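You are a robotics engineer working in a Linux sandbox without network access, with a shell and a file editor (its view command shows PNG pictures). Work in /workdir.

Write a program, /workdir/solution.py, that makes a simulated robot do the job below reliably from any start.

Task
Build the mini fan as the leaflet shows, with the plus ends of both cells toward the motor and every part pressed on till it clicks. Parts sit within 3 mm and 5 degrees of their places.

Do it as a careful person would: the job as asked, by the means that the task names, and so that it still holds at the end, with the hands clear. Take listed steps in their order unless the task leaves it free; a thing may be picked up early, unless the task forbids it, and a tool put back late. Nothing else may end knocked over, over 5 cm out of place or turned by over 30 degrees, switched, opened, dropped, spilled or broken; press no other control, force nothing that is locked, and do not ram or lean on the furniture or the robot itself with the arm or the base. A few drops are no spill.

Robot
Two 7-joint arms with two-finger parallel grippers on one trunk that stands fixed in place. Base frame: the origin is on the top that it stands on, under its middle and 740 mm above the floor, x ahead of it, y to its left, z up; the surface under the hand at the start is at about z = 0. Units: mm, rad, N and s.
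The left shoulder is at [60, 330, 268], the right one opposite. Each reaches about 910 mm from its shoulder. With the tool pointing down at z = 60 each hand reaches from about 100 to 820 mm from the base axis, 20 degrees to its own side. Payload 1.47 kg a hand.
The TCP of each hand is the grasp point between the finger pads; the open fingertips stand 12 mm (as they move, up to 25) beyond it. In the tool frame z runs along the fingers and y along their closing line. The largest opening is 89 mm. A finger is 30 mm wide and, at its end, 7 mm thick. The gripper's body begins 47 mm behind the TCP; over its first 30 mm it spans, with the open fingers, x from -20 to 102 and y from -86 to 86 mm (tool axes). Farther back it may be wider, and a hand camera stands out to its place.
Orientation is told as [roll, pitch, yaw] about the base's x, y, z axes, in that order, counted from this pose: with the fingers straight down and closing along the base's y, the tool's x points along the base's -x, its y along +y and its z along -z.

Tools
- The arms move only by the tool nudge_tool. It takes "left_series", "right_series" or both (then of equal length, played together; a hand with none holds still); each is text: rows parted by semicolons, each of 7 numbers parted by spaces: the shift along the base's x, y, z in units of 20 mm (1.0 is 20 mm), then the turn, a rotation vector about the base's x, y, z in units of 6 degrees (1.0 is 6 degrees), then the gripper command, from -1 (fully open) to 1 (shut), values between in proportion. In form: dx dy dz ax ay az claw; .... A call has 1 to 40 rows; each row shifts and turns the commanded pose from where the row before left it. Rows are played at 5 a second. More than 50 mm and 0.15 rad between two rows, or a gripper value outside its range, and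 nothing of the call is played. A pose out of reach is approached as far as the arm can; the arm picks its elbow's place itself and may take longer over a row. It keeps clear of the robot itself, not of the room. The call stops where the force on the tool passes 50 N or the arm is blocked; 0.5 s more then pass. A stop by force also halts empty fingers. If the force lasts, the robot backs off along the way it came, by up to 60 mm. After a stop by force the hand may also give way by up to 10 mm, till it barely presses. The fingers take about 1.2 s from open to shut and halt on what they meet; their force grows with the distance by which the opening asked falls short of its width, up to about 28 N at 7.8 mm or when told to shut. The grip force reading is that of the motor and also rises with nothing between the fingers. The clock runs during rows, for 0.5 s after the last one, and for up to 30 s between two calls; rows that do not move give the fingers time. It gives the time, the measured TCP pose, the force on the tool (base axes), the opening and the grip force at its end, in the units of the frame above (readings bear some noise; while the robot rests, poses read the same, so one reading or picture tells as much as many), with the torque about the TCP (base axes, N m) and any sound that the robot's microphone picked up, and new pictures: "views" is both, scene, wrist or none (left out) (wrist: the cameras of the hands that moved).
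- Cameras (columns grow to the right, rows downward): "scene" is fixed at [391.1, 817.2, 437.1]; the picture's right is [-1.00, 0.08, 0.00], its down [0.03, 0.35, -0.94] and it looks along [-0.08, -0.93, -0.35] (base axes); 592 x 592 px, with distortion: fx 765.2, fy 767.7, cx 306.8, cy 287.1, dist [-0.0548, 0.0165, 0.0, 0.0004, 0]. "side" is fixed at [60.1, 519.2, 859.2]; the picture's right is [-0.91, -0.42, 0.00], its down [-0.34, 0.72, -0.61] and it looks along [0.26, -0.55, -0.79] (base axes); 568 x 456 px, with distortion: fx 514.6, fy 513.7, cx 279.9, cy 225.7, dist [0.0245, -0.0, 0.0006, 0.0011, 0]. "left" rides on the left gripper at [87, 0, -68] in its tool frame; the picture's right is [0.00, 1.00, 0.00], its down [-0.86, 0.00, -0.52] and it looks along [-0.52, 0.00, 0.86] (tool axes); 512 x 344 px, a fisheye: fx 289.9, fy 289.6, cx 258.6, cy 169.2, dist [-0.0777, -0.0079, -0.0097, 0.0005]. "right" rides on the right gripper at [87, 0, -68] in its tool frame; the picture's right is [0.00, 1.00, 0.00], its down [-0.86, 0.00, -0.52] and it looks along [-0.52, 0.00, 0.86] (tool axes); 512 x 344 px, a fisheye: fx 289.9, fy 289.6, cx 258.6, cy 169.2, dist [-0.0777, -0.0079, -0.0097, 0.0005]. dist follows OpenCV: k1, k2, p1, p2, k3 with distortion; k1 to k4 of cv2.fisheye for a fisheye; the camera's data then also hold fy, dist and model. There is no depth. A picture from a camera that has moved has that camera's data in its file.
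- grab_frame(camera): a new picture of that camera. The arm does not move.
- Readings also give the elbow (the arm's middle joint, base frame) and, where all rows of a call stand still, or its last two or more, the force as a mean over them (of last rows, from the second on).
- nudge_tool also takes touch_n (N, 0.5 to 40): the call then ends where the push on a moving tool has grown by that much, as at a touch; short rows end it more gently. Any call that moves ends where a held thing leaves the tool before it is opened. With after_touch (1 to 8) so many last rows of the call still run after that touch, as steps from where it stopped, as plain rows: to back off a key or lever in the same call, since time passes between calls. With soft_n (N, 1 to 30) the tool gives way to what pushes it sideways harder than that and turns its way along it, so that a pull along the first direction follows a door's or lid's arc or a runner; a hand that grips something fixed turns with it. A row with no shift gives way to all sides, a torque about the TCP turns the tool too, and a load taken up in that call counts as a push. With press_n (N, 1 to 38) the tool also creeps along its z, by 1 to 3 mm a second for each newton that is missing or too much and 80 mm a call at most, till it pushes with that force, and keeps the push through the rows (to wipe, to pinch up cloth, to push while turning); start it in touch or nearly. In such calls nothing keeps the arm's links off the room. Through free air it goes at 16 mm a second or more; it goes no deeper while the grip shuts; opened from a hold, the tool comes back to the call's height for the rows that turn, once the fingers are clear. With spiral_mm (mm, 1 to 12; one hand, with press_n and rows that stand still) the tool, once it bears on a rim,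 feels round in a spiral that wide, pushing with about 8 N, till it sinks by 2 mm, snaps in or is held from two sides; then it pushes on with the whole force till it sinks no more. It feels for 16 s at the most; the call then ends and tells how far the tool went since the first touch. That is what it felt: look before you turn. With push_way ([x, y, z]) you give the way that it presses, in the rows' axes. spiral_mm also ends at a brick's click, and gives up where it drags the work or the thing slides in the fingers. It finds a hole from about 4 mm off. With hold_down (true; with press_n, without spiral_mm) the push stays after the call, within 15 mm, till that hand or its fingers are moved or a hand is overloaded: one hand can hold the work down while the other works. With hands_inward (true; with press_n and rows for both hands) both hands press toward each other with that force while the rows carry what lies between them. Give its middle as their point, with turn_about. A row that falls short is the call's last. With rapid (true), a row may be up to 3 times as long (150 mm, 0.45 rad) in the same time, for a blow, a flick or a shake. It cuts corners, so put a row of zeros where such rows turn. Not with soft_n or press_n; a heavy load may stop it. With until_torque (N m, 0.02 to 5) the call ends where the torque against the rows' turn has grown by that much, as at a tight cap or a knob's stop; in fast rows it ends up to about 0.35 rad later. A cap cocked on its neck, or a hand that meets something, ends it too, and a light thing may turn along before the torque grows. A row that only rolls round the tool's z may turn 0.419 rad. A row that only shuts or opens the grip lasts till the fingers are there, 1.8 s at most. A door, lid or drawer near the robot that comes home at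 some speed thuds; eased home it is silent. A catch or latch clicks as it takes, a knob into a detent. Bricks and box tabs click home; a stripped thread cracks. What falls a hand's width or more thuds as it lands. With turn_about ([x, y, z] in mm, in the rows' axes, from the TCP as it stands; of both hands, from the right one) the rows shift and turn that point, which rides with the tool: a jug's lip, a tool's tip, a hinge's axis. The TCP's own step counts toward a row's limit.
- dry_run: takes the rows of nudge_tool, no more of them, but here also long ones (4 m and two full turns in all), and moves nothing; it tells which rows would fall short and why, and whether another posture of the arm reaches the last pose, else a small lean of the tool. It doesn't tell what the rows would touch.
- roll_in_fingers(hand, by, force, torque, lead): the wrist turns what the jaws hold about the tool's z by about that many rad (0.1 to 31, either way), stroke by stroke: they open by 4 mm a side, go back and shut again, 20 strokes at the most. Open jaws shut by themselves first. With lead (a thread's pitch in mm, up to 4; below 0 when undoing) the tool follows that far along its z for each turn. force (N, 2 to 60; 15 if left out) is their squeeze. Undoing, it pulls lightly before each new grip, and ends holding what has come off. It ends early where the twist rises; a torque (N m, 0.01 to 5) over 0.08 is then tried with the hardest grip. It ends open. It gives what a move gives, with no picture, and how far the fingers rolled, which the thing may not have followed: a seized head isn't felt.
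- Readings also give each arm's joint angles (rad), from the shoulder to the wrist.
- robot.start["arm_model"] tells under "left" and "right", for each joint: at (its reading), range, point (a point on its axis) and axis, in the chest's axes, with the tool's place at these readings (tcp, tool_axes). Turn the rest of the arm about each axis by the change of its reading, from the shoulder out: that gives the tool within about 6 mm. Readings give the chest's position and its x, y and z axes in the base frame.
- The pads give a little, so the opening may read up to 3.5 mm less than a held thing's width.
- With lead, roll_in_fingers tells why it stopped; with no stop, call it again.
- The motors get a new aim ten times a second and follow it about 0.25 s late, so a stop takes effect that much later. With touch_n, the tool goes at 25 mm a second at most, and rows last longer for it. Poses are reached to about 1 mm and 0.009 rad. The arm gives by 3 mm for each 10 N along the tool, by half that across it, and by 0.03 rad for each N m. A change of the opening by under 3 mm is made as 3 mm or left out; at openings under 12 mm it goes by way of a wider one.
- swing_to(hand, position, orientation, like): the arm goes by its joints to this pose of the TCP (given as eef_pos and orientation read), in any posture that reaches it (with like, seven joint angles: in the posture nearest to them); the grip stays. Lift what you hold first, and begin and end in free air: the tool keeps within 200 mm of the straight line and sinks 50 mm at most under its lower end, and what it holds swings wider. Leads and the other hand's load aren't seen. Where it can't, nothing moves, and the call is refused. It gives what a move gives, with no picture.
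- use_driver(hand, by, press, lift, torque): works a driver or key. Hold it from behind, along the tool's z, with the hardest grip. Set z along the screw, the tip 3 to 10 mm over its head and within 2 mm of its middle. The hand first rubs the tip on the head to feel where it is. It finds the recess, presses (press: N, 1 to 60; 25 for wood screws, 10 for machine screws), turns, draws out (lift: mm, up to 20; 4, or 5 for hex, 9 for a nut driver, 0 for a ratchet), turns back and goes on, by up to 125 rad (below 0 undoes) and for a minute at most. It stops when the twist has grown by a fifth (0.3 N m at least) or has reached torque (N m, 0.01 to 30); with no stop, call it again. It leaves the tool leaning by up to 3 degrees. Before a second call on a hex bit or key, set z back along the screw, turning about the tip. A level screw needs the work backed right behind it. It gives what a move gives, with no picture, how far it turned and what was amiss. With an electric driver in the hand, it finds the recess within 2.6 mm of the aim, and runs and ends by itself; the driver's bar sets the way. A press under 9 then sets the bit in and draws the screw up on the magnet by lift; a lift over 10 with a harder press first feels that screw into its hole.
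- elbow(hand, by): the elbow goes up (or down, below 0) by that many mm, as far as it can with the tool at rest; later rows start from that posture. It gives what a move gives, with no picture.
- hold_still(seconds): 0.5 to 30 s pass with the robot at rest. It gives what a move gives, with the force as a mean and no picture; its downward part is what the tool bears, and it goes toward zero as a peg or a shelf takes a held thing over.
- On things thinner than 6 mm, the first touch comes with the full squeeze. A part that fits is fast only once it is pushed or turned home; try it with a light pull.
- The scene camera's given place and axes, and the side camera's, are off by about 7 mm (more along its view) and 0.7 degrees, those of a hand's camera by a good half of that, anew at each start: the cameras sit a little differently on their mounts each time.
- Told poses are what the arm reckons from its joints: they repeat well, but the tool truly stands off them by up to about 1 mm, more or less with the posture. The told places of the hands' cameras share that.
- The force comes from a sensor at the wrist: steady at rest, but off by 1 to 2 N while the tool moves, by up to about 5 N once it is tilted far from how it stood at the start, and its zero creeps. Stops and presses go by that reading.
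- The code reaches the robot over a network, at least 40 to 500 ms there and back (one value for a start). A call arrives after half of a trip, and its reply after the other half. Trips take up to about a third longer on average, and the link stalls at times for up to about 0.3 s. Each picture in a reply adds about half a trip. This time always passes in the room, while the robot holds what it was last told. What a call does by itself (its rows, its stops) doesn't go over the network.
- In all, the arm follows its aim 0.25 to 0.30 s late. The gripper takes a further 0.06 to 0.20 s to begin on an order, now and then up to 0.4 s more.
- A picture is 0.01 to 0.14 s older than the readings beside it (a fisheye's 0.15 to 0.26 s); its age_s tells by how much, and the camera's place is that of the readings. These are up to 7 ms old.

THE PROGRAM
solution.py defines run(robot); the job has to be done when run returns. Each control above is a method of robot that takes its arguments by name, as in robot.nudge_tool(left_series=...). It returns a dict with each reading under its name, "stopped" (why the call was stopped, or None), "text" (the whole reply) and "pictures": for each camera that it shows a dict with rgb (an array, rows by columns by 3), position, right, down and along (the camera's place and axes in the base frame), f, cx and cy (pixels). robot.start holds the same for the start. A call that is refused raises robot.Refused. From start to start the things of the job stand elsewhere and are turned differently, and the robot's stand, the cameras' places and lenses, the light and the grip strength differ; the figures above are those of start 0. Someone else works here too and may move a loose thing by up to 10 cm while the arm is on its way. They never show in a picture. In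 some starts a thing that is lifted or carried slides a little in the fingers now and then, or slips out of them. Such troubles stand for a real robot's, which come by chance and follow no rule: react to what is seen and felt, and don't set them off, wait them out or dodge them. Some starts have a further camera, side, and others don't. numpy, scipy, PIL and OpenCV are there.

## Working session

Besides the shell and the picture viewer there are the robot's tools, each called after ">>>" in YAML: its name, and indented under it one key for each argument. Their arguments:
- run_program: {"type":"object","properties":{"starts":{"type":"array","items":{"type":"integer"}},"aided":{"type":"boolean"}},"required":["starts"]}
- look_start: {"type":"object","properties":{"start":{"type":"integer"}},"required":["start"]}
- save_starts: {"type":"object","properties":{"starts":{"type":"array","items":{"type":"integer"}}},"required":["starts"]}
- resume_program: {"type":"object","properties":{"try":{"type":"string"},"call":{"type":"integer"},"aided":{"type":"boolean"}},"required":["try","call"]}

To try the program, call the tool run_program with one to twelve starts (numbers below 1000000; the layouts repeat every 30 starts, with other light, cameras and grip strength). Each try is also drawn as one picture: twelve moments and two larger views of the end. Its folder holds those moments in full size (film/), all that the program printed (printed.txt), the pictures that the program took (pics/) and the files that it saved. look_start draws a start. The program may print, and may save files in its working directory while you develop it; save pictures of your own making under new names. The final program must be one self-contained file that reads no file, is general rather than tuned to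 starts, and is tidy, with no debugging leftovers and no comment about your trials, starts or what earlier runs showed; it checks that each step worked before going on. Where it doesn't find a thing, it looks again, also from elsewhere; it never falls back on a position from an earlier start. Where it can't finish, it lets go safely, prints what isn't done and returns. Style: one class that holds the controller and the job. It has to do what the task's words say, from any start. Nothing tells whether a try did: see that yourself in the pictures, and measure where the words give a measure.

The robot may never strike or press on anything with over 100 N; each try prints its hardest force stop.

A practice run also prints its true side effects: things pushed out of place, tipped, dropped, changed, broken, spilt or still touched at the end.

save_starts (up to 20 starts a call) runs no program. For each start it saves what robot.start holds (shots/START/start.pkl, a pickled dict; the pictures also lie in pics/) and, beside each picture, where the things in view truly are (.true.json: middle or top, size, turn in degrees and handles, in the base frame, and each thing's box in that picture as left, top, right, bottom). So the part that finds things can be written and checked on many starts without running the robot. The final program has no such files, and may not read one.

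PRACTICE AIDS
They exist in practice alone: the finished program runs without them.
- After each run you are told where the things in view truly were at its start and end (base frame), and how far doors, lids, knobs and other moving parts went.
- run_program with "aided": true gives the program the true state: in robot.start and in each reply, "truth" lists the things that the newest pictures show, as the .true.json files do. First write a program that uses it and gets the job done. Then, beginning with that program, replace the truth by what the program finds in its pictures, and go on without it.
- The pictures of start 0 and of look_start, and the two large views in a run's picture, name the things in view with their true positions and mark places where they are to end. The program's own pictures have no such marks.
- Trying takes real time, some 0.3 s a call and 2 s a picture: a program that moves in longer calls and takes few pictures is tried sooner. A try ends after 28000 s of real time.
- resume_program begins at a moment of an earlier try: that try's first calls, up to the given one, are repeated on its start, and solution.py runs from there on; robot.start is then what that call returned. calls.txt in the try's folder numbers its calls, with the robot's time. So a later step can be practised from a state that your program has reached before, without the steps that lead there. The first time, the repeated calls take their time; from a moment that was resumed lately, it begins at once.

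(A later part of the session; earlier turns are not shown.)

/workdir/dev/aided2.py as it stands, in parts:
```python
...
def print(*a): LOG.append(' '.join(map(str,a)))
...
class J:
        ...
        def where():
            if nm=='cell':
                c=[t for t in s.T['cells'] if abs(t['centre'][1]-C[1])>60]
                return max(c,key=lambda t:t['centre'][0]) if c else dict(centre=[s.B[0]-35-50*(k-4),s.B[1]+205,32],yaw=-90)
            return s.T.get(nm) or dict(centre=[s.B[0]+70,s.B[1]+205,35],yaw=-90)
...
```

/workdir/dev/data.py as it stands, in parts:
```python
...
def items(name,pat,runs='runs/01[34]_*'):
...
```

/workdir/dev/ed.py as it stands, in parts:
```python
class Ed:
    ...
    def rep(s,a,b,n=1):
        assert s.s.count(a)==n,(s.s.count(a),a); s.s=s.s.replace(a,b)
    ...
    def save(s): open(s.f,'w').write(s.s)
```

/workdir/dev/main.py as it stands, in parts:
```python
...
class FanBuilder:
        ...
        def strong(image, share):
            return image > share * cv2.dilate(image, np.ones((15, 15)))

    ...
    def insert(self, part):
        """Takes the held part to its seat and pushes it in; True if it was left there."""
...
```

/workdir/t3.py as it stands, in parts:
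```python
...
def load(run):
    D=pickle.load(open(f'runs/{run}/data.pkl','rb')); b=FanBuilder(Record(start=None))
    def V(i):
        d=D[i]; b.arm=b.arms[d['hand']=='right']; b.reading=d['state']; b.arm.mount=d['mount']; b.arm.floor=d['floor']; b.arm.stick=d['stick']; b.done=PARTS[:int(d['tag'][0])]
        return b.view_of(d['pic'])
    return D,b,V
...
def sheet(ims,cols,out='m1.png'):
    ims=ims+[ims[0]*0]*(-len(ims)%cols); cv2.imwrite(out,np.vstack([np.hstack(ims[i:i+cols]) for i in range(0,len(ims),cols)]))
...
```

```bash
cd /workdir && cat dev/t3.py; cat dev/wrap.py; cat dev/ed.py; ls runs/028_start42 runs/028_start42/pics | head -80; cat runs/028_start42/log.txt | cut -c1-220 | head -70
```

```text
# ======== development harness (not part of the final program) ========
import pickle, traceback, sys, time
_LOG = open('log.txt', 'w'); _PICS = []; _B = []
def L(*a):
    t = _B[0].reading.get('time_s') if _B else ''
    print(t, *a, file=_LOG, flush=True)
def _fmt(x):
    if isinstance(x, np.ndarray) and x.shape == (4, 4):
        return 'P(%.1f,%.1f,%.1f|%.1f,%.1f,%.1f)' % (*x[:3, 3], *Rotation.from_matrix(x[:3, :3]).as_euler('xyz', degrees=True))
    if isinstance(x, np.ndarray): return str(x.round(2).tolist()) if x.size < 30 else 'arr'
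    if isinstance(x, (float, np.floating)): return '%.2f' % x
    if isinstance(x, Record): return (getattr(x, 'name', '') + ('~%d' % x.width if hasattr(x, 'upright') else '')) or ('blob' + str(x.xy.round().tolist()) + '%.0fx%.0f' % (x.length, x.breadth) if hasattr(x, 'xy') else 'view')
    if isinstance(x, (list, tuple)): return '[' + ','.join(map(_fmt, x[:6])) + ']'
    return str(x)
class _Proxy:
    def __init__(s, r): s.r = r; s.start = r.start; s.Refused = r.Refused
    def __getattr__(s, n):
        def f(**k):
            try: rep = getattr(s.r, n)(**k)
            except s.r.Refused as e: L('REFUSED', n, str(e)[:300]); raise
            for l in rep['text'].split('\n'):
                if l.startswith('heard') or 'stopped' in l or 'out of reach' in l or 'fall short' in l: L('   !!', n, l[:260])
            if n == 'swing_to': L('   swing', k['hand'], _B[0].reading[k['hand'] + '_joint angles'], '->', rep[k['hand'] + '_joint angles'], rep[k['hand'] + '_eef_pos'])
            if n == 'grab_frame':
                b = _B[0]; tag = '%d_%s' % (len(b.done), sys._getframe(3).f_code.co_name)
                _PICS.append(dict(tag=tag, hand=k['camera'], pic=rep['pictures'][k['camera']], truth=rep.get('truth'), mount=b.arm.mount.copy(), floor=b.arm.floor, stick=b.arm.stick,
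                                  state={a: v for a, v in b.reading.items() if a not in ('pictures', 'truth')}))
                nm = PARTS[min(len(b.done), 6)].name.split()[-1]
                L('   pic', len(_PICS) - 1, tag, [(t['centre'], t['yaw'], t['tilt'], t['foot_top_z'][0]) for t in rep.get('truth') or [] if nm in t['name']])
            if n == 'nudge_tool' and sys._getframe(4).f_code.co_name == 'push':
                fr = sys._getframe(4).f_locals; h = _B[0].arm.name
                off = np.array(rep[h + '_eef_pos']) - fr['home'][:3, 3]; F = np.array(rep[h + '_contact_force']) - fr['idle']
                _STEPS.append('%.1f:%.0f' % (off[2], F[2]) + ('(%.1f,%.1f|%.0f,%.0f|%.2f,%.2f)' % (*off[:2], *F[:2], *rep[h + '_ft_torque'][:2]) if np.linalg.norm(F) > 1.5 else ''))
            return rep
        return f
_STEPS = []
def _trace(name, extra=None):
    g = getattr(FanBuilder, name)
    def f(self, *a, **k):
        r = g(self, *a, **k)
        if (name != 'fit' or sys._getframe(1).f_code.co_name not in ('<genexpr>', 'match')) and (name != 'land' or not r):
            L(name, ' '.join(map(_fmt, a)) if name != 'adjust' else len(a[0]), '=>', _fmt(r), extra(self) if extra else '')
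        return r
    setattr(FanBuilder, name, f)
def _steps(s):
    t = ' '.join(_STEPS); _STEPS.clear(); return t
for _n in ('sight_stick', 'sight', 'locate', 'fit', 'insert', 'set_down', 'press', 'build_in', 'sits', 'match', 'hollow', 'turn_over', 'land'): _trace(_n)
_trace('push', _steps)
_trace('adjust', lambda s: _fmt(s.arm.stick) + ' ' + str(np.r_[s.arm.mount[:3], np.degrees(s.arm.mount[3:])].round(2).tolist()))
_trace('feel_board', lambda s: '%.2f' % s.arm.floor)
for _n in ('pick', 'check_hold'): _trace(_n, lambda s: _fmt(s.held.pose) + ' ' + _fmt(s.pose) + ' w%.1f %s' % (s.read('opening'), s.held.grasp.plain) if s.held else 'EMPTY')
_push = FanBuilder.push; _N = {}
def _limited(self, part, *a):
    _N[part.name] = _N.get(part.name, 0) + 1
    if _N[part.name] > 18 or self.attempt > 7: raise RuntimeError('practice limit')
    return _push(self, part, *a)
FanBuilder.push = _limited
def run(robot):
    b = FanBuilder(_Proxy(robot)); _B.append(b)
    try: TEST(b) if 'TEST' in globals() else b.run()
    except Exception: L(traceback.format_exc()); print('CRASH', traceback.format_exc()[-600:])
    finally:
        L('END done', len(b.done)); pickle.dump(_PICS, open('data.pkl', 'wb'))
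class Ed:
    def __init__(s,f='/workdir/dev/main.py'): s.f=f; s.s=open(f).read()
    def rep(s,a,b,n=1):
        assert s.s.count(a)==n,(s.s.count(a),a); s.s=s.s.replace(a,b)
    def between(s,a,b,new):
        i=s.s.index(a); j=s.s.index(b,i); s.s=s.s[:i]+new+s.s[j:]
    def save(s): open(s.f,'w').write(s.s)
runs/028_start42:
calls.txt
data.pkl
film
film.png
log.txt
pics
printed.txt
solution.py

runs/028_start42/pics:
000_left.json
000_left.png
000_right.json
000_right.png
000_scene.json
000_scene.png
000_side.json
000_side.png
010_left.json
010_left.png
032_left.json
032_left.png
036_left.json
036_left.png
039_left.json
039_left.png
043_left.json
043_left.png
047_left.json
047_left.png
051_left.json
051_left.png
060_right.json
060_right.png
083_right.json
083_right.png
087_right.json
087_right.png
091_right.json
091_right.png
095_right.json
095_right.png
099_right.json
099_right.png
102_right.json
102_right.png
107_right.json
107_right.png
113_right.json
113_right.png
116_right.json
116_right.png
123_left.json
123_left.png
129_left.json
129_left.png
134_left.json
134_left.png
139_left.json
139_left.png
146_right.json
146_right.png
152_right.json
152_right.png
156_right.json
156_right.png
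160_right.json
160_right.png
168_right.json
168_right.png
171_right.json
171_right.png
180_right.json
180_right.png
184_right.json
184_right.png
190_left.json
190_left.png
196_left.json
1.5    swing left [1.215, -0.665, -0.716, 2.112, -0.417, 1.566, -2.525] -> [-0.522, -0.691, -0.038, 2.299, -0.021, 1.536, -2.124] [289.9, 479.8, 345.0]
6.3    swing right [0.581, -0.243, -0.002, 1.96, 0.0, 1.426, -2.564] -> [-0.527, -0.693, -0.035, 2.3, -0.023, 1.534, -2.124] [289.5, -480.2, 344.9]
8.7    swing left [-0.52, -0.691, -0.038, 2.299, -0.023, 1.536, -2.124] -> [0.981, -0.469, -0.058, 2.279, -0.03, 1.328, -2.203] [270.1, 60.0, 299.8]
14.1    pic 0 0_overview [([280.0, -145.0, 42.0], -90.0, 0, 25.0)]
14.1 sight_stick view => P(356.6,80.5,25.0|0.0,0.0,-89.5) 
14.1    swing left [0.981, -0.469, -0.056, 2.279, -0.028, 1.328, -2.201] -> [0.632, -0.072, -0.11, 2.328, -0.012, 0.883, -1.038] [426.1, 121.0, 159.8]
36.8 feel_board [426.0, 121.0] => None 25.54
39.8    pic 1 0_calibrate [([280.0, -145.0, 42.0], -90.0, 0, 25.0)]
39.8 adjust 4 => [0.08, 0.14, 0.06, 0.01] P(358.5,79.5,25.5|0.0,0.0,-89.9) [0.08, 0.45, -1.55, -0.04, 0.0, -0.0]
45.6    pic 2 0_calibrate [([280.0, -145.0, 42.0], -90.0, 0, 25.0)]
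45.6 adjust 8 => [0.15, 0.14, 0.12, 0.08, 0.1, 0.14, 0.22, 0.21] P(360.3,79.5,25.5|0.0,0.0,-89.9) [-1.92, -0.03, -1.34, -0.2, 0.06, 0.05]
49.3    pic 3 0_calibrate [([280.0, -145.0, 42.0], -90.0, 0, 25.0)]
49.3 adjust 12 => [0.14, 0.17, 0.14, 0.13, 0.13, 0.13, 0.17, 0.22, 0.11, 0.05, 0.12, 0.12] P(360.4,79.5,25.5|0.0,0.0,-90.2) [-2.38, 0.31, -1.25, -0.05, 0.12, 0.43]
55.2    pic 4 0_calibrate [([280.0, -145.0, 42.0], -90.0, 0, 25.0)]
55.2 adjust 16 => [0.14, 0.22, 0.08, 0.04, 0.16, 0.17, 0.15, 0.27, 0.18, 0.02, 0.12, 0.17, 0.01, 0.18, 0.19, 0.26] P(360.4,79.4,25.5|0.0,0.0,-90.2) [-2.39, 0.3, -1.34, -0.07, 0.14, 0.42]
61.1    pic 5 0_calibrate [([280.0, -145.0, 42.0], -90.0, 0, 25.0)]
61.1 adjust 20 => [0.2, 0.21, 0.16, 0.15, 0.07, 0.23, 0.16, 0.29, 0.16, 0.15, 0.05, 0.16, 0.09, 0.28, 0.18, 0.33, 0.19, 0.15, 0.06, 0.31] P(360.4,79.4,25.5|0.0,0.0,-90.2) [-2.4, 0.24, -1.27, -0.07, 0.15, 0.41]
64.9    pic 6 0_calibrate [([280.0, -145.0, 42.0], -90.0, 0, 25.0)]
64.9 adjust 24 => [0.29, 0.34, 0.05, 0.04, 0.04, 0.19, 0.23, 0.25, 0.2, 0.12, 0.17, 0.07, 0.05, 0.22, 0.21, 0.31, 0.27, 0.25, 0.22, 0.47, 0.16, 0.38, 0.46, 0.38] P(360.4,79.4,25.5|0.0,0.0,-90.1) [-2.43, 0.12, -1.2, -0.14
64.9 adjust 24 => [0.29, 0.34, 0.06, 0.05, 0.05, 0.19, 0.23, 0.24, 0.2, 0.11, 0.17, 0.08, 0.04, 0.21, 0.22, 0.31, 0.26, 0.25, 0.22, 0.48, 0.17, 0.38, 0.46, 0.38] P(360.4,79.4,25.5|0.0,0.0,-90.1) [-2.48, 0.1, -1.2, -0.14,
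69.6    swing left [0.339, -0.199, 0.264, 1.909, 0.052, 1.422, -2.555] -> [-0.522, -0.693, -0.04, 2.302, -0.021, 1.532, -2.124] [289.6, 480.2, 344.4]
71.8    swing right [-0.525, -0.693, -0.037, 2.3, -0.023, 1.534, -2.122] -> [0.988, -0.468, -0.061, 2.279, -0.031, 1.328, -2.199] [269.7, -59.5, 299.7]
77.2    pic 7 0_overview [([280.0, -145.0, 42.0], -90.0, 0, 25.0)]
77.2 sight_stick view => P(358.5,83.0,25.0|0.0,0.0,-90.0) 
77.2    swing right [0.988, -0.469, -0.061, 2.279, -0.031, 1.328, -2.199] -> [0.815, 0.25, -0.028, 1.929, 0.012, 0.965, -0.784] [428.6, 42.8, 160.0]
102.1 feel_board [428.0, 43.0] => None 24.94
105.1    pic 8 0_calibrate [([280.0, -145.0, 42.0], -90.0, 0, 25.0)]
105.1 adjust 4 => [0.06, 0.13, 0.18, 0.11] P(363.7,79.3,24.9|0.0,0.0,-90.2) [-0.2, -1.36, 5.92, -0.0, -0.01, -0.0]
111.0    pic 9 0_calibrate [([280.0, -145.0, 42.0], -90.0, 0, 25.0)]
111.0 adjust 8 => [0.08, 0.15, 0.18, 0.08, 0.05, 0.06, 0.21, 0.19] P(359.1,79.4,24.9|0.0,0.0,-90.2) [-4.75, -1.8, 6.0, -0.11, -0.04, 0.01]
114.6    pic 10 0_calibrate [([280.0, -145.0, 42.0], -90.0, 0, 25.0)]
114.6 adjust 12 => [0.06, 0.16, 0.15, 0.06, 0.06, 0.14, 0.27, 0.12, 0.04, 0.15, 0.29, 0.11] P(359.1,79.4,24.9|0.0,0.0,-90.1) [-5.13, -2.66, 6.04, -0.41, 0.11, 0.06]
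120.4    pic 11 0_calibrate [([280.0, -145.0, 42.0], -90.0, 0, 25.0)]
120.4 adjust 16 => [0.09, 0.13, 0.33, 0.23, 0.07, 0.11, 0.31, 0.13, 0.16, 0.28, 0.15, 0.15, 0.23, 0.19, 0.13, 0.1] P(359.2,79.5,24.9|0.0,0.0,-90.0) [-5.98, -2.69, 6.07, -0.39, 0.45, 0.03]
126.3    pic 12 0_calibrate [([280.0, -145.0, 42.0], -90.0, 0, 25.0)]
126.3 adjust 20 => [0.06, 0.1, 0.33, 0.2, 0.12, 0.18, 0.28, 0.14, 0.17, 0.41, 0.14, 0.26, 0.31, 0.18, 0.22, 0.34, 0.27, 0.09, 0.11, 0.25] P(359.2,79.5,24.9|0.0,0.0,-90.2) [-5.86, -2.54, 6.08, -0.34, 0.36, 0.11]
130.0    pic 13 0_calibrate [([280.0, -145.0, 42.0], -90.0, 0, 25.0)]
130.0 adjust 24 => [0.07, 0.09, 0.36, 0.22, 0.14, 0.21, 0.24, 0.12, 0.14, 0.39, 0.13, 0.25, 0.34, 0.19, 0.24, 0.36, 0.24, 0.07, 0.08, 0.24, 0.06, 0.3, 0.22, 0.11] P(359.1,79.5,24.9|0.0,0.0,-90.1) [-5.94, -2.54, 6.08, -0.
130.0 adjust 24 => [0.08, 0.12, 0.34, 0.21, 0.13, 0.22, 0.23, 0.12, 0.14, 0.39, 0.11, 0.26, 0.35, 0.19, 0.21, 0.31, 0.27, 0.09, 0.08, 0.26, 0.06, 0.28, 0.24, 0.12] P(359.1,79.5,24.9|0.0,0.0,-90.1) [-6.1, -2.59, 6.08, -0.
130.0 sight motor view => [blob[281.0, -192.0]37x20,blob[508.0, 104.0]45x17,blob[274.0, -217.0]39x20,blob[350.0, -13.0]15x10] 
132.7    swing right [0.443, 0.33, 0.464, 1.859, -0.178, 0.99, -2.159] -> [-0.195, -0.904, 0.578, 2.906, 0.501, 1.107, -1.625] [280.4, -246.9, 144.5]
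136.5    pic 14 0_survey [([280.0, -145.0, 42.0], -90.0, 0, 25.0)]
136.5 sight motor view => [blob[533.0, -514.0]15x13] 
138.6    swing right [-0.199, -0.929, 0.548, 2.873, 0.473, 1.162, -1.618] -> [0.983, -0.468, -0.059, 2.279, -0.03, 1.33, -2.206] [270.3, -60.5, 299.7]
143.4    pic 15 0_overview [([280.0, -145.0, 42.0], -90.0, 0, 25.0)]
143.4 sight motor view => [blob[262.0, -223.0]28x10,blob[508.0, 103.0]43x16] 
143.4    swing right [0.983, -0.468, -0.058, 2.279, -0.026, 1.33, -2.204] -> [-0.333, -0.925, 0.602, 2.908, 0.529, 1.122, -1.759] [287.5, -271.9, 144.4]
148.0    pic 16 0_survey [([280.0, -145.0, 42.0], -90.0, 0, 25.0)]
148.0 sight motor view => [blob[44.0, -191.0]27x10,blob[351.0, -385.0]19x7] 
150.8    swing right [-0.421, -0.932, 0.37, 2.358, 0.298, 1.676, -1.737] -> [-0.527, -0.695, -0.031, 2.302, -0.021, 1.532, -2.119] [290.3, -479.5, 344.7]
153.3    swing left [-0.52, -0.693, -0.04, 2.299, -0.023, 1.536, -2.124] -> [0.983, -0.468, -0.058, 2.279, -0.03, 1.328, -2.199] [269.9, 59.7, 299.9]
158.7    pic 17 0_overview [([280.0, -145.0, 42.0], -90.0, 0, 25.0)]
158.7    swing left [0.983, -0.468, -0.058, 2.279, -0.03, 1.328, -2.199] -> [0.808, -0.173, -0.11, 2.433, -0.028, 0.881, -0.853] [360.2, 80.0, 160.4]
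166.2    pic 18 0_inspect [([280.0, -145.0, 42.0], -90.0, 0, 25.0)]
166.2 adjust 4 => [0.07, 0.08, 0.07, 0.28] P(360.7,79.2,25.5|0.0,0.0,-90.2) [-2.48, 0.1, -1.2, -0.14, 0.19, 0.37]
168.5    swing left [0.848, -0.03, -0.042, 2.279, 0.003, 0.892, -0.766] -> [0.36, 0.136, 0.009, 2.124, -0.005, 0.883, -1.203] [508.7, 158.1, 145.6]
171.5    pic 19 0_survey [([280.0, -145.0, 42.0], -90.0, 0, 25.0)]
171.5 sight motor view => [] 
173.7    swing left [0.358, 0.112, 0.009, 2.11, 0.003, 0.918, -1.208] -> [0.977, -0.469, -0.054, 2.281, -0.024, 1.328, -2.211] [269.8, 60.0, 299.5]
178.4    pic 20 0_overview [([280.0, -145.0, 42.0], -90.0, 0, 25.0)]
178.4 sight motor view => [blob[279.0, -142.0]19x15,blob[355.0, 6.0]18x13,blob[570.0, 152.0]18x12] 
180.6    swing left [0.976, -0.463, -0.052, 2.145, -0.021, 1.459, -2.211] -> [-0.527, -0.695, -0.038, 2.3, -0.019, 1.534, -2.122] [289.3, 480.6, 345.3]
183.3    swing right [-0.527, -0.695, -0.031, 2.302, -0.021, 1.532, -2.119] -> [0.983, -0.468, -0.061, 2.279, -0.024, 1.332, -2.21] [269.9, -60.3, 299.7]
189.4    pic 21 0_overview [([280.0, -145.0, 42.0], -90.0, 0, 25.0)]
189.4    swing right [0.983, -0.468, -0.061, 2.279, -0.024, 1.332, -2.21] -> [0.934, 0.194, 0.007, 2.007, -0.002, 0.935, -0.632] [359.1, 79.4, 159.4]
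197.1    pic 22 0_inspect [([280.0, -145.0, 42.0], -90.0, 0, 25.0)]
197.1 adjust 3 => [0.07, 0.32, 0.95] P(359.1,79.4,24.9|0.0,0.0,-89.8) [-6.1, -2.59, 6.08, -0.37, 0.47, 0.04]
199.3    swing right [0.873, 0.045, -0.014, 2.192, -0.005, 0.908, -0.707] -> [1.084, -0.778, -0.562, 2.855, -0.449, 1.03, -0.66] [279.3, -197.8, 144.5]
202.8    pic 23 0_survey [([280.0, -145.0, 42.0], -90.0, 0, 25.0)]
202.8 sight motor view => [blob[280.0, -144.0]19x14,blob[278.0, -207.0]25x11,blob[290.0, -207.0]25x10,blob[294.0, -268.0]22x8,blob[486.0, -114.0]35x22,blob[350.0, -385.0]19x8] cat: dev/t3.py: No such file or directory
```

```bash
cd /workdir && ls; ls dev; cat t3.py; cat t5.py
```

```text
__pycache__
cal.pkl
corr0.npy
dev
m1.png
m2.png
m3.png
m4.png
m_side.png
pics
runs
shots
show_truth.py
show_truth2.py
solution.py
start0
t.py
t2.py
t3.py
t4.py
t5.py
vc0.pkl
aided1.py
aided2.py
base.py
data.py
dm.py
drop.sh
ed.py
geo.py
kin.py
l2.sh
lg.sh
main.py
main_v1.py
mk.sh
mont.py
p.sh
sm.py
v1.py
vis.py
wrap.py
x_drop.py
x_flip.py
x_lie.py
x_roll.py
x_yaw.py
import sys,pickle,glob,re,time; sys.path.insert(0,'dev')
from main import *
np.set_printoptions(suppress=True,linewidth=200)
def load(run):
    D=pickle.load(open(f'runs/{run}/data.pkl','rb')); b=FanBuilder(Record(start=None))
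    def V(i):
        d=D[i]; b.arm=b.arms[d['hand']=='right']; b.reading=d['state']; b.arm.mount=d['mount']; b.arm.floor=d['floor']; b.arm.stick=d['stick']; b.done=PARTS[:int(d['tag'][0])]
        return b.view_of(d['pic'])
    return D,b,V
def rect(b,v,pose,z,half=36,sc=5,img=None):
    g=(np.stack(np.indices((2*half*sc,)*2),-1)+.5)/sc-half
    return b.sample(v.rgb if img is None else img,b.project(v,placed(pose,np.dstack([g,np.full(g.shape[:2],z)]))))
def truth(d,name):
    t=[t for t in d['truth'] if name in t['name']]
    return t[0] if t else None
def overlay(b,v,part,pose,sc=3,half=(80,70),reach=3,pose2=None):
    O=list(b.outline(v,part.shapes,pose)); pts=np.vstack([o[2] for o in O]) if O else np.array([[256,172.]])
    c=np.clip((pts.min(0)+pts.max(0))/2,half,np.array([512,344])-half).astype(int); o0=c-half
    im=cv2.resize(v.rgb[o0[1]:o0[1]+2*half[1],o0[0]:o0[0]+2*half[0],::-1].astype(np.uint8),None,fx=sc,fy=sc,interpolation=cv2.INTER_CUBIC)
    for (kind,col),e,uv,n in O:
        off,ok=b.edges(v,col,uv,n,reach)
        for p,q,k in zip(uv,uv+n*off[:,None],ok):
            P=tuple(np.rint((p-o0+.5)*sc).astype(int).tolist());Q=tuple(np.rint((q-o0+.5)*sc).astype(int).tolist())
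            if k: cv2.line(im,P,Q,(0,0,255),1)
            cv2.circle(im,P,1,(0,255,0) if k else (255,0,255),-1)
    return np.ascontiguousarray(im[::-1,::-1])
def sheet(ims,cols,out='m1.png'):
    ims=ims+[ims[0]*0]*(-len(ims)%cols); cv2.imwrite(out,np.vstack([np.hstack(ims[i:i+cols]) for i in range(0,len(ims),cols)]))
def P(x,y,z,r,p,w): 
    return frame([x,y,z],Rotation.from_euler('xyz',[r,p,w],degrees=True).as_rotvec())
def F(x): return 'None' if x is None else 'P(%.1f,%.1f,%.1f|%.1f,%.1f,%.1f)' % (*x[:3, 3], *Rotation.from_matrix(x[:3, :3]).as_euler('xyz', degrees=True))
def crop(b,v,xyz,half=70,size=380,img=None):
    c=b.project(v,np.array([xyz],float))[0]; c=np.clip(c,half,np.array([512,344])-half).astype(int)
    im=(v.rgb if img is None else img)[c[1]-half:c[1]+half,c[0]-half:c[0]+half,::-1].astype(np.uint8)
    return cv2.resize(np.ascontiguousarray(im[::-1,::-1]),(size,size),interpolation=cv2.INTER_CUBIC)
from t3 import *
import main
def pairs(run):
    D,b,V=load(run)
    for i,d in enumerate(D):
        if d['tag']=='0_overview' and i<14: b.sight_stick(V(i))
    for i,d in enumerate(D):
        if d['tag'][2:] in('survey','TEST') and D[i-1]['tag']==d['tag'] and d['state'][d['hand']+'_eef_pos'][2]<d['floor']+90 and D[i-1]['state'][d['hand']+'_eef_pos'][2]>d['floor']+100:
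            p=PARTS[int(d['tag'][0])]; vs=[V(i-1),V(i)]
            bl=[x for x in b.sight(p,vs[0]) if np.linalg.norm(x.xy-b.pose[:2,3])<60]
            T=[t for t in d['truth'] if p.name.split()[-1] in t['name']]
            t=min(T,key=lambda t:np.linalg.norm(np.array(t['centre'])[:2]-b.pose[:2,3])) if T else None
            if bl: yield i,b,p,vs,bl[0],t
            else: print(run,i,'no blob',t)
if __name__=='__main__':
  for run in sys.argv[1:]:
    n={}
    for i,b,p,vs,bl,t in pairs(run):
        n[p.name]=n.get(p.name,0)+1
        if n[p.name]>4: continue
        b.attempt=1; t0=time.time(); b.near_views=vs
        R=[b.match(l,vs,bl) for l in [p]+p.falls]
        ratio=''
        if p.lid is not None:
            px=b.project(vs[0],placed(R[0][0],p.lid)); li=b.sample(vs[0].rgb.max(2),px[None])[0,b.in_view(vs[0],px)]; ratio='lid%.2f'%(li.min()/li.max())
        b.match=lambda l,*a:R[[x is l for x in [p]+p.falls].index(True)]
        r=b.locate(p,vs,bl); del b.match
        g=b.grasps(*r)[0] if r else None
        print(run[-7:],i,p.name[:4],t and (t['tilt']),' '.join('%.2f/%.0f'%(s,math.degrees(tilt(q))) for q,s in R),ratio,'->',r and ([x is r[0] for x in [p]+p.falls].index(True)),g and 'c%.1f o%.0f w%d %s'%(g.cost,g.opening-g.width,g.width,'' if g.plain else 'ASIDE'),F(r[1]) if r and (r[0] is not p) else '')
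```

```bash
cd /workdir && python - <<'E'
import pickle, numpy as np, cv2
D=pickle.load(open('runs/028_start42/data.pkl','rb'))
ims=[D[k]['pic']['rgb'] for k in (0,7,14,41,23,20)]
s=np.vstack([np.hstack(ims[:2]),np.hstack(ims[2:4]),np.hstack(ims[4:])])
cv2.imwrite('m1.png',s[...,::-1])
E
```

```text
(no output)
```

View /workdir/m1.png

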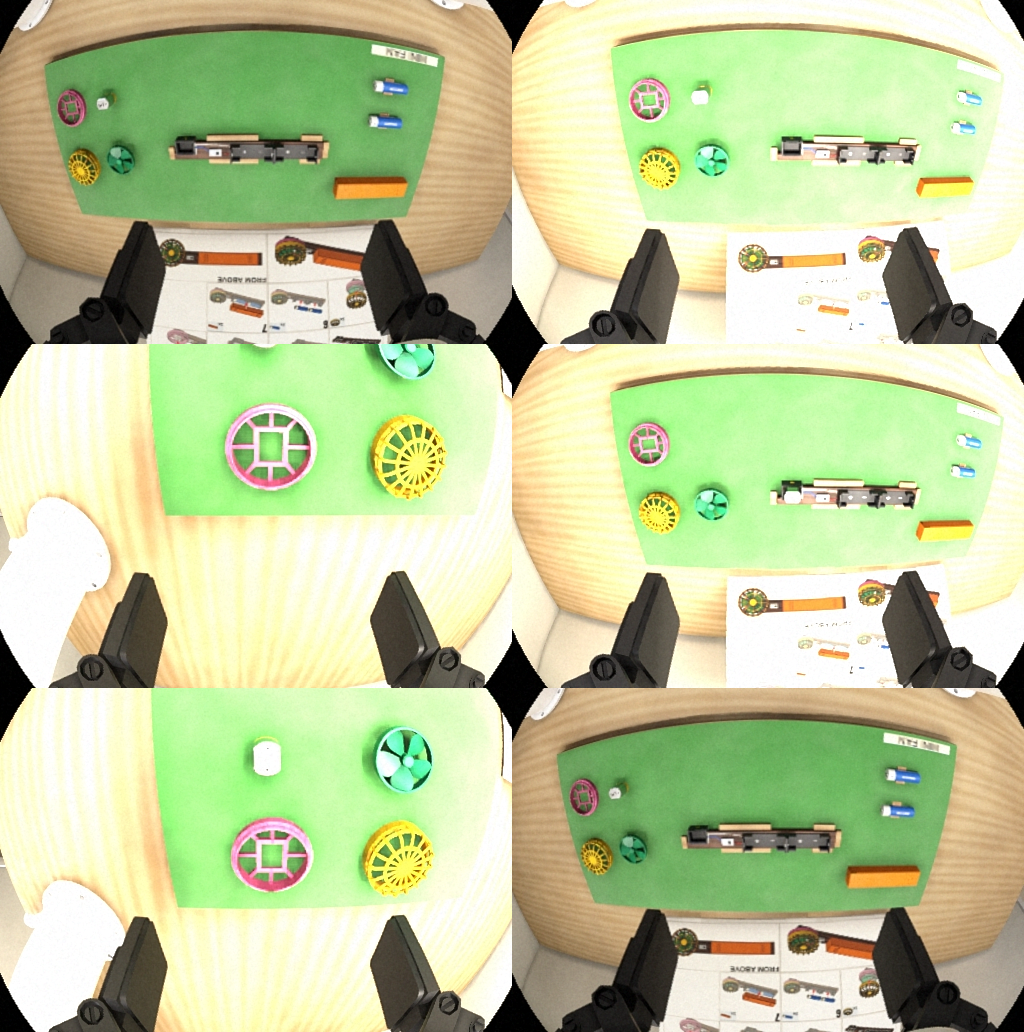

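```bash
cd /workdir && ls shots | tr '\n' ' '; cat > t6.py <<'E'
from t3 import *
import os
rows=[]
for f in sorted(glob.glob('runs/*/data.pkl')):
    run=f.split('/')[1]
    if int(run[:3])<15: continue
    try: D=pickle.load(open(f,'rb'))
    except Exception as e: continue
    for hand in ('left','right'):
        ds=[d for d in D if d['hand']==hand and d['tag'].endswith('overview')][:1]
        for d in ds:
            rgb=d['pic']['rgb'].astype(np.float32); soft=cv2.GaussianBlur(rgb,(0,0),0.8)+8
            red, blue = np.log(soft[..., 0] / soft[..., 1]), np.log(soft[..., 2] / soft[..., 1])
            green = (red < -0.2) & (blue < -0.15) & (soft[..., 1] > 60)
            rows.append((run.split('start')[1],hand,run,np.median(rgb[green],0),np.median(red[green]),np.median(blue[green]),(rgb[...,1][green]>250).mean()))
seen=set()
for r in sorted(rows,key=lambda r:r[3][1]):
    if r[:2] in seen: continue
    seen.add(r[:2]); print(r[2],r[1],r[3],'%.2f %.2f %.2f'%r[4:])
E
python t6.py
```

```text
0 1 10 11 12 13 14 15 16 17 18 19 2 20 21 22 23 24 25 26 27 28 29 3 30 31 32 33 34 35 36 37 38 39 4 5 6 7 8 9 020_start3 left [ 75. 126.  75.] -0.48 -0.48 0.00
027_start51 right [ 86. 139.  72.] -0.45 -0.62 0.00
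025_start28 left [ 90. 140.  75.] -0.41 -0.58 0.00
022_start11 left [ 92. 142.  71.] -0.40 -0.63 0.00
025_start19 right [ 87. 143.  78.] -0.46 -0.57 0.00
027_start51 left [ 89. 143.  71.] -0.44 -0.64 0.00
026_start9 left [ 85. 145.  76.] -0.49 -0.59 0.00
027_start33 left [ 92. 145.  75.] -0.43 -0.61 0.00
027_start36 left [ 95. 145.  76.] -0.40 -0.60 0.00
027_start36 right [ 91. 145.  76.] -0.44 -0.60 0.00
022_start11 right [ 92. 148.  76.] -0.45 -0.62 0.00
022_start13 left [ 90. 148.  84.] -0.47 -0.53 0.00
028_start48 left [ 88. 148.  82.] -0.48 -0.54 0.00
022_start13 right [ 90. 149.  84.] -0.47 -0.54 0.00
027_start30 right [ 86. 150.  82.] -0.52 -0.57 0.00
026_start8 right [ 94. 151.  82.] -0.44 -0.58 0.00
021_start9 right [ 91. 152.  81.] -0.48 -0.58 0.00
023_start18 left [ 97. 152.  71.] -0.41 -0.69 0.00
025_start20 left [ 97. 154.  77.] -0.43 -0.64 0.00
025_start22 right [102. 154.  83.] -0.39 -0.59 0.00
027_start34 left [ 99. 155.  86.] -0.43 -0.55 0.00
027_start45 left [ 96. 155.  82.] -0.45 -0.59 0.00
026_start0 right [ 96. 156.  89.] -0.45 -0.53 0.00
027_start30 left [ 93. 157.  85.] -0.48 -0.57 0.00
027_start45 right [101. 157.  83.] -0.41 -0.59 0.00
022_start17 left [ 95. 158.  89.] -0.47 -0.53 0.00
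023_start26 left [100. 158.  87.] -0.43 -0.56 0.00
025_start23 left [101. 158.  85.] -0.41 -0.58 0.00
028_start50 right [105. 158.  83.] -0.39 -0.61 0.00
028_start50 left [103. 160.  84.] -0.40 -0.59 0.00
028_start48 right [ 95. 161.  91.] -0.49 -0.53 0.00
027_start33 right [107. 162.  85.] -0.40 -0.61 0.00
027_start34 right [106. 162.  88.] -0.40 -0.57 0.00
020_start1 left [102. 163.  96.] -0.43 -0.49 0.00
022_start24 left [112. 163.  85.] -0.35 -0.61 0.00
024_start18 right [108. 163.  77.] -0.39 -0.70 0.00
027_start40 left [109. 163.  86.] -0.37 -0.60 0.00
027_start56 left [103. 163.  89.] -0.43 -0.57 0.00
028_start47 right [108. 163.  84.] -0.39 -0.63 0.00
016_start8 left [102. 164.  89.] -0.44 -0.56 0.00
022_start21 right [102. 164.  89.] -0.45 -0.57 0.00
027_start38 right [107. 164.  81.] -0.40 -0.65 0.00
027_start55 left [105. 164.  94.] -0.41 -0.52 0.00
027_start56 right [101. 164.  92.] -0.46 -0.54 0.00
025_start23 right [110. 165.  86.] -0.38 -0.61 0.00
020_start6 left [104. 166.  90.] -0.44 -0.57 0.00
025_start26 right [102. 166.  93.] -0.47 -0.55 0.00
025_start4 right [101. 166.  91.] -0.46 -0.57 0.00
028_start44 right [104. 166.  91.] -0.44 -0.56 0.00
028_start46 left [108. 166.  90.] -0.40 -0.57 0.00
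028_start49 left [107. 166.  88.] -0.41 -0.58 0.00
020_start15 left [103. 167.  97.] -0.46 -0.51 0.00
020_start7 left [101. 167.  95.] -0.46 -0.52 0.00
022_start14 left [107. 167.  94.] -0.41 -0.53 0.00
016_start0 left [103. 168.  99.] -0.47 -0.50 0.00
028_start44 left [107. 168.  89.] -0.42 -0.59 0.00
028_start54 left [105. 169.  95.] -0.45 -0.54 0.00
025_start15 right [110. 170.  96.] -0.42 -0.54 0.00
025_start22 left [109. 170.  91.] -0.41 -0.58 0.00
027_start38 left [107. 170.  86.] -0.43 -0.63 0.00
027_start55 right [108. 170.  93.] -0.42 -0.56 0.00
028_start47 left [115. 170.  91.] -0.37 -0.59 0.00
028_start49 right [106. 170.  97.] -0.44 -0.53 0.00
020_start1 right [104. 171. 103.] -0.47 -0.48 0.00
022_start12 left [105. 171.  90.] -0.45 -0.59 0.00
025_start20 right [110. 171.  86.] -0.42 -0.65 0.00
025_start29 left [105. 171.  92.] -0.45 -0.58 0.00
020_start6 right [112. 173.  94.] -0.42 -0.58 0.00
028_start42 left [109. 173.  96.] -0.43 -0.55 0.00
020_start25 left [106. 174. 101.] -0.47 -0.51 0.00
022_start14 right [111. 174.  98.] -0.43 -0.55 0.00
028_start43 right [110. 174.  99.] -0.43 -0.54 0.00
020_start10 right [108. 175. 104.] -0.45 -0.49 0.00
025_start25 right [114. 175.  97.] -0.40 -0.55 0.00
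028_start52 left [108. 175. 101.] -0.45 -0.52 0.00
022_start12 right [111. 176.  94.] -0.43 -0.59 0.00
025_start28 right [116. 176.  94.] -0.40 -0.60 0.00
027_start59 left [116. 176.  97.] -0.39 -0.56 0.00
028_start41 left [118. 176.  97.] -0.37 -0.56 0.00
028_start43 left [116. 178.  94.] -0.40 -0.59 0.00
028_start46 right [109. 178. 102.] -0.46 -0.53 0.00
021_start3 right [117. 179. 107.] -0.41 -0.49 0.00
027_start31 left [122. 179.  97.] -0.36 -0.57 0.00
027_start40 right [116. 179.  96.] -0.41 -0.58 0.00
025_start27 left [114. 180. 104.] -0.43 -0.51 0.00
027_start31 right [117. 180. 102.] -0.41 -0.54 0.00
020_start5 left [123. 181.  98.] -0.36 -0.58 0.00
022_start16 right [117. 181. 102.] -0.41 -0.54 0.00
022_start24 right [116. 181. 102.] -0.42 -0.54 0.00
028_start52 right [121. 184. 101.] -0.40 -0.57 0.00
028_start53 right [121. 184.  99.] -0.40 -0.59 0.00
025_start27 right [117. 185. 105.] -0.43 -0.53 0.00
020_start4 left [111. 186. 105.] -0.49 -0.54 0.00
022_start17 right [119. 186. 105.] -0.43 -0.55 0.00
028_start54 right [120. 186. 104.] -0.42 -0.55 0.00
020_start5 right [125. 187. 102.] -0.38 -0.57 0.00
020_start7 right [110. 187. 111.] -0.51 -0.50 0.00
022_start21 left [122. 187.  99.] -0.40 -0.60 0.00
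020_start2 left [126. 194. 110.] -0.41 -0.54 0.00
027_start59 right [128. 194. 108.] -0.40 -0.56 0.00
025_start19 left [121. 196. 109.] -0.45 -0.55 0.00
028_start53 left [129. 199. 107.] -0.41 -0.58 0.00
022_start16 left [127. 203. 116.] -0.43 -0.52 0.00
026_start2 right [133. 207. 116.] -0.42 -0.55 0.00
025_start29 right [131. 208. 114.] -0.44 -0.57 0.00
020_start10 left [134. 209. 124.] -0.42 -0.49 0.00
028_start41 right [136. 211. 121.] -0.42 -0.53 0.00
028_start42 right [190. 255. 163.] -0.28 -0.42 0.86
```

>>> save_starts:
  starts: [60,61,62,63,64,65,66,67,68,69,70,71,72,73,74,75,76,77,78,79]

```text
shots/60: start.pkl, pics/000_scene.true.json, pics/000_right.true.json, pics/000_left.true.json, pics/000_side.true.json
shots/61: start.pkl, pics/000_scene.true.json, pics/000_right.true.json, pics/000_left.true.json, pics/000_side.true.json
shots/62: start.pkl, pics/000_scene.true.json, pics/000_right.true.json, pics/000_left.true.json, pics/000_side.true.json
shots/63: start.pkl, pics/000_scene.true.json, pics/000_right.true.json, pics/000_left.true.json, pics/000_side.true.json
shots/64: start.pkl, pics/000_scene.true.json, pics/000_right.true.json, pics/000_left.true.json, pics/000_side.true.json
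shots/65: start.pkl, pics/000_scene.true.json, pics/000_right.true.json, pics/000_left.true.json, pics/000_side.true.json
shots/66: start.pkl, pics/000_scene.true.json, pics/000_right.true.json, pics/000_left.true.json, pics/000_side.true.json
shots/67: start.pkl, pics/000_scene.true.json, pics/000_right.true.json, pics/000_left.true.json, pics/000_side.true.json
shots/68: start.pkl, pics/000_scene.true.json, pics/000_right.true.json, pics/000_left.true.json, pics/000_side.true.json
shots/69: start.pkl, pics/000_scene.true.json, pics/000_right.true.json, pics/000_left.true.json, pics/000_side.true.json
shots/70: start.pkl, pics/000_scene.true.json, pics/000_right.true.json, pics/000_left.true.json, pics/000_side.true.json
shots/71: start.pkl, pics/000_scene.true.json, pics/000_right.true.json, pics/000_left.true.json, pics/000_side.true.json
shots/72: start.pkl, pics/000_scene.true.json, pics/000_right.true.json, pics/000_left.true.json, pics/000_side.true.json
shots/73: start.pkl, pics/000_scene.true.json, pics/000_right.true.json, pics/000_left.true.json, pics/000_side.true.json
shots/74: start.pkl, pics/000_scene.true.json, pics/000_right.true.json, pics/000_left.true.json, pics/000_side.true.json
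shots/75: start.pkl, pics/000_scene.true.json, pics/000_right.true.json, pics/000_left.true.json, pics/000_side.true.json
shots/76: start.pkl, pics/000_scene.true.json, pics/000_right.true.json, pics/000_left.true.json, pics/000_side.true.json
shots/77: start.pkl, pics/000_scene.true.json, pics/000_right.true.json, pics/000_left.true.json, pics/000_side.true.json
shots/78: start.pkl, pics/000_scene.true.json, pics/000_right.true.json, pics/000_left.true.json, pics/000_side.true.json
shots/79: start.pkl, pics/000_scene.true.json, pics/000_right.true.json, pics/000_left.true.json, pics/000_side.true.json
```

>>> save_starts:
  starts: [80,81,82,83,84,85,86,87,88,89,90,91,92,93,94,95,96,97,98,99]

```text
shots/80: start.pkl, pics/000_scene.true.json, pics/000_right.true.json, pics/000_left.true.json, pics/000_side.true.json
shots/81: start.pkl, pics/000_scene.true.json, pics/000_right.true.json, pics/000_left.true.json, pics/000_side.true.json
shots/82: start.pkl, pics/000_scene.true.json, pics/000_right.true.json, pics/000_left.true.json, pics/000_side.true.json
shots/83: start.pkl, pics/000_scene.true.json, pics/000_right.true.json, pics/000_left.true.json, pics/000_side.true.json
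shots/84: start.pkl, pics/000_scene.true.json, pics/000_right.true.json, pics/000_left.true.json, pics/000_side.true.json
shots/85: start.pkl, pics/000_scene.true.json, pics/000_right.true.json, pics/000_left.true.json, pics/000_side.true.json
shots/86: start.pkl, pics/000_scene.true.json, pics/000_right.true.json, pics/000_left.true.json, pics/000_side.true.json
shots/87: start.pkl, pics/000_scene.true.json, pics/000_right.true.json, pics/000_left.true.json, pics/000_side.true.json
shots/88: start.pkl, pics/000_scene.true.json, pics/000_right.true.json, pics/000_left.true.json, pics/000_side.true.json
shots/89: start.pkl, pics/000_scene.true.json, pics/000_right.true.json, pics/000_left.true.json, pics/000_side.true.json
shots/90: start.pkl, pics/000_scene.true.json, pics/000_right.true.json, pics/000_left.true.json, pics/000_side.true.json
shots/91: start.pkl, pics/000_scene.true.json, pics/000_right.true.json, pics/000_left.true.json, pics/000_side.true.json
shots/92: start.pkl, pics/000_scene.true.json, pics/000_right.true.json, pics/000_left.true.json, pics/000_side.true.json
shots/93: start.pkl, pics/000_scene.true.json, pics/000_right.true.json, pics/000_left.true.json, pics/000_side.true.json
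shots/94: start.pkl, pics/000_scene.true.json, pics/000_right.true.json, pics/000_left.true.json, pics/000_side.true.json
shots/95: start.pkl, pics/000_scene.true.json, pics/000_right.true.json, pics/000_left.true.json, pics/000_side.true.json
shots/96: start.pkl, pics/000_scene.true.json, pics/000_right.true.json, pics/000_left.true.json, pics/000_side.true.json
shots/97: start.pkl, pics/000_scene.true.json, pics/000_right.true.json, pics/000_left.true.json, pics/000_side.true.json
shots/98: start.pkl, pics/000_scene.true.json, pics/000_right.true.json, pics/000_left.true.json, pics/000_side.true.json
shots/99: start.pkl, pics/000_scene.true.json, pics/000_right.true.json, pics/000_left.true.json, pics/000_side.true.json
```

```bash
cd /workdir && cat > t7.py <<'E'
import pickle,glob,numpy as np,cv2
R=[]
for s in sorted(int(f.split('/')[1]) for f in glob.glob('shots/*/start.pkl')):
    d=pickle.load(open(f'shots/{s}/start.pkl','rb'))
    for h in ('left','right'):
        rgb=d['pictures'][h]['rgb'].astype(np.float32); soft=cv2.GaussianBlur(rgb,(0,0),0.8)+8
        red, blue = np.log(soft[..., 0] / soft[..., 1]), np.log(soft[..., 2] / soft[..., 1])
        green = (red < -0.2) & (blue < -0.15) & (soft[..., 1] > 60)
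        R.append((np.median(rgb[...,1][green]) if green.any() else 0,s,h,green.mean(),np.median(rgb[green],0) if green.any() else None,np.median(rgb[rgb.sum(2)>10],0),np.mean(rgb[rgb.sum(2)>10])))
R.sort(key=lambda r:r[0])
for r in R[:14]+R[-16:]: print(r[1],r[2],'%.2f'%r[3],r[4],r[5],'%.0f'%r[6])
print(np.percentile([r[6] for r in R],[0,5,25,50,75,95,100]))
d=pickle.load(open('runs/028_start42/data.pkl','rb'))
print([ (x['hand'][0],int(x['pic']['rgb'].mean())) for x in d])
print({k:v for k,v in d[7]['pic'].items() if k!='rgb'})
E
python t7.py; python - <<'E'
import cv2,numpy as np
ims=[cv2.imread(f'/workdir/runs/028_start42/pics/000_{n}.png') for n in ('left','right')]
print([i[i.sum(2)>10].mean() for i in ims])
cv2.imwrite('/workdir/m1.png',np.hstack(ims))
E
```

```text
3 left 0.18 [ 60. 102.  59.] [104.  99.  75.] 88
61 left 0.24 [ 70. 116.  56.] [140. 122.  81.] 107
84 right 0.15 [ 67. 117.  57.] [125. 115.  81.] 121
63 left 0.11 [ 73. 119.  57.] [166. 137.  99.] 129
30 left 0.19 [ 69. 120.  60.] [144. 131.  92.] 115
33 right 0.16 [ 74. 121.  56.] [149. 127.  89.] 125
67 left 0.24 [ 73. 122.  62.] [140. 126.  88.] 114
23 right 0.25 [ 79. 124.  58.] [140. 125.  79.] 118
64 left 0.18 [ 78. 124.  60.] [165. 143. 100.] 129
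72 right 0.23 [ 77. 124.  59.] [141. 124.  81.] 117
85 left 0.22 [ 74. 124.  58.] [144. 131.  89.] 116
36 left 0.21 [ 81. 126.  63.] [148. 128.  87.] 117
18 left 0.26 [ 80. 127.  57.] [145. 133.  81.] 116
72 left 0.26 [ 79. 127.  65.] [147. 136.  94.] 122
2 right 0.18 [105. 173.  88.] [181. 171. 116.] 162
62 right 0.27 [106. 173.  94.] [161. 167. 111.] 146
91 left 0.25 [112. 174.  93.] [193. 179. 123.] 155
27 right 0.27 [108. 175.  97.] [161. 167. 112.] 144
27 left 0.25 [112. 179. 101.] [183. 177. 126.] 154
35 left 0.22 [119. 182.  98.] [199. 181. 126.] 161
70 left 0.23 [123. 182.  93.] [195. 175. 115.] 152
10 right 0.25 [111. 183. 106.] [171. 179. 125.] 155
89 left 0.24 [117. 185. 102.] [169. 173. 119.] 151
16 left 0.25 [116. 187. 105.] [194. 189. 135.] 165
70 right 0.24 [127. 196.  99.] [184. 186. 114.] 158
75 left 0.13 [135. 203. 108.] [224. 198. 138.] 173
29 right 0.25 [126. 204. 107.] [210. 204. 134.] 173
37 left 0.26 [135. 208. 114.] [210. 206. 139.] 173
10 left 0.21 [138. 217. 126.] [239. 221. 164.] 186
75 right 0.16 [139. 224. 121.] [234. 224. 160.] 193
[ 87.82583618 115.21200104 125.33919144 137.94868469 144.2756424
 160.73547745 193.41964722]
[('l', 135), ('l', 121), ('l', 117), ('l', 105), ('l', 106), ('l', 101), ('l', 107), ('r', 208), ('r', 191), ('r', 191), ('r', 188), ('r', 192), ('r', 161), ('r', 180), ('r', 206), ('r', 212), ('r', 208), ('l', 126), ('l', 105), ('l', 123), ('l', 138), ('r', 209), ('r', 203), ('r', 206), ('r', 202), ('r', 186), ('r', 189), ('r', 212), ('r', 205), ('l', 131), ('l', 116), ('l', 136), ('l', 136), ('r', 209), ('r', 193), ('r', 188), ('r', 200), ('r', 189), ('r', 192), ('r', 200), ('r', 198), ('r', 202), ('r', 201), ('r', 213), ('r', 215), ('r', 203), ('r', 201)]
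{'position': array([182.9, -59.7, 367.4]), 'right': array([-2.e-04,  1.e+00, -1.e-04]), 'down': array([8.541e-01, 2.000e-04, 5.201e-01]), 'along': array([ 0.5201,  0.    , -0.8541]), 'f': 289.9, 'cx': 258.6, 'cy': 169.2, 'fy': 289.6, 'dist': array([-0.0777, -0.0079, -0.0097,  0.0005]), 'model': 'fisheye', 'age_s': 0.244}
[np.float64(135.50663442281387), np.float64(213.23585695628793)]
```

View /workdir/m1.png

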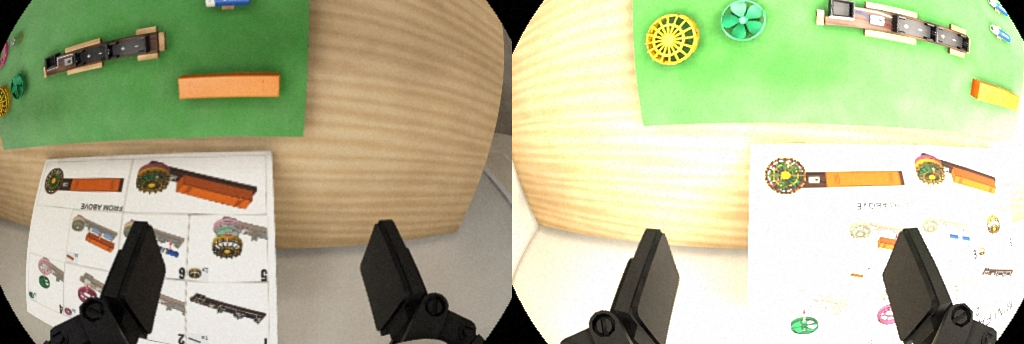

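```bash
cd /workdir && cp dev/main.py dev/main_v2.py && python - <<'E'
import sys; sys.path.insert(0,'dev')
from ed import Ed
e=Ed()
e.rep('''        red, blue = np.log(soft[..., 0] / soft[..., 1]), np.log(soft[..., 2] / soft[..., 1])
        green =''','''        r, g, b = np.moveaxis(soft, 2, 0)
        clipped = (g > 252) & (r < g - 12) & (b < r)  # the board, where it is too bright for the camera
        g[clipped] = np.maximum(g, 1.62 * np.sqrt(r * b))[clipped]
        red, blue = np.log(r / g), np.log(b / g)
        green =''')
e.rep('''(blue < -0.15) & (soft[..., 1] > 60)''','''(blue < -0.15) & (g > 60)''')
e.rep('''np.median(soft[..., 1][green])''','''np.median(g[green])''')
e.rep('''strong(soft[..., 2] - soft[..., 0], 0.25)''','''strong(b - r, 0.25)''')
e.save()
E
cat > t8.py <<'E'
from t3 import *
COL=dict(board=(0,110,0),teal=(0,255,255),pink=(255,0,255),warm=(255,170,0),blue=(0,0,255),grey=(255,255,255))
def cm(v):
    im=np.zeros(v.rgb.shape,np.float32)
    for k,c in COL.items(): im=np.maximum(im,v.masks[k][...,None]*np.array(c)) if k=='board' else np.where(v.masks[k][...,None]>0,v.masks[k][...,None]*np.array(c),im)
    return im.astype(np.uint8)[...,::-1]
if __name__=='__main__':
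    D,b,V=load(sys.argv[1]); ims=[]
    for k in sys.argv[2:]:
        v=V(int(k)); ims+=[v.rgb.astype(np.uint8)[...,::-1],cm(v)]
    sheet(ims,2)
E
python t8.py 028_start42 7 14 23 40
```

```text
(no output)
```

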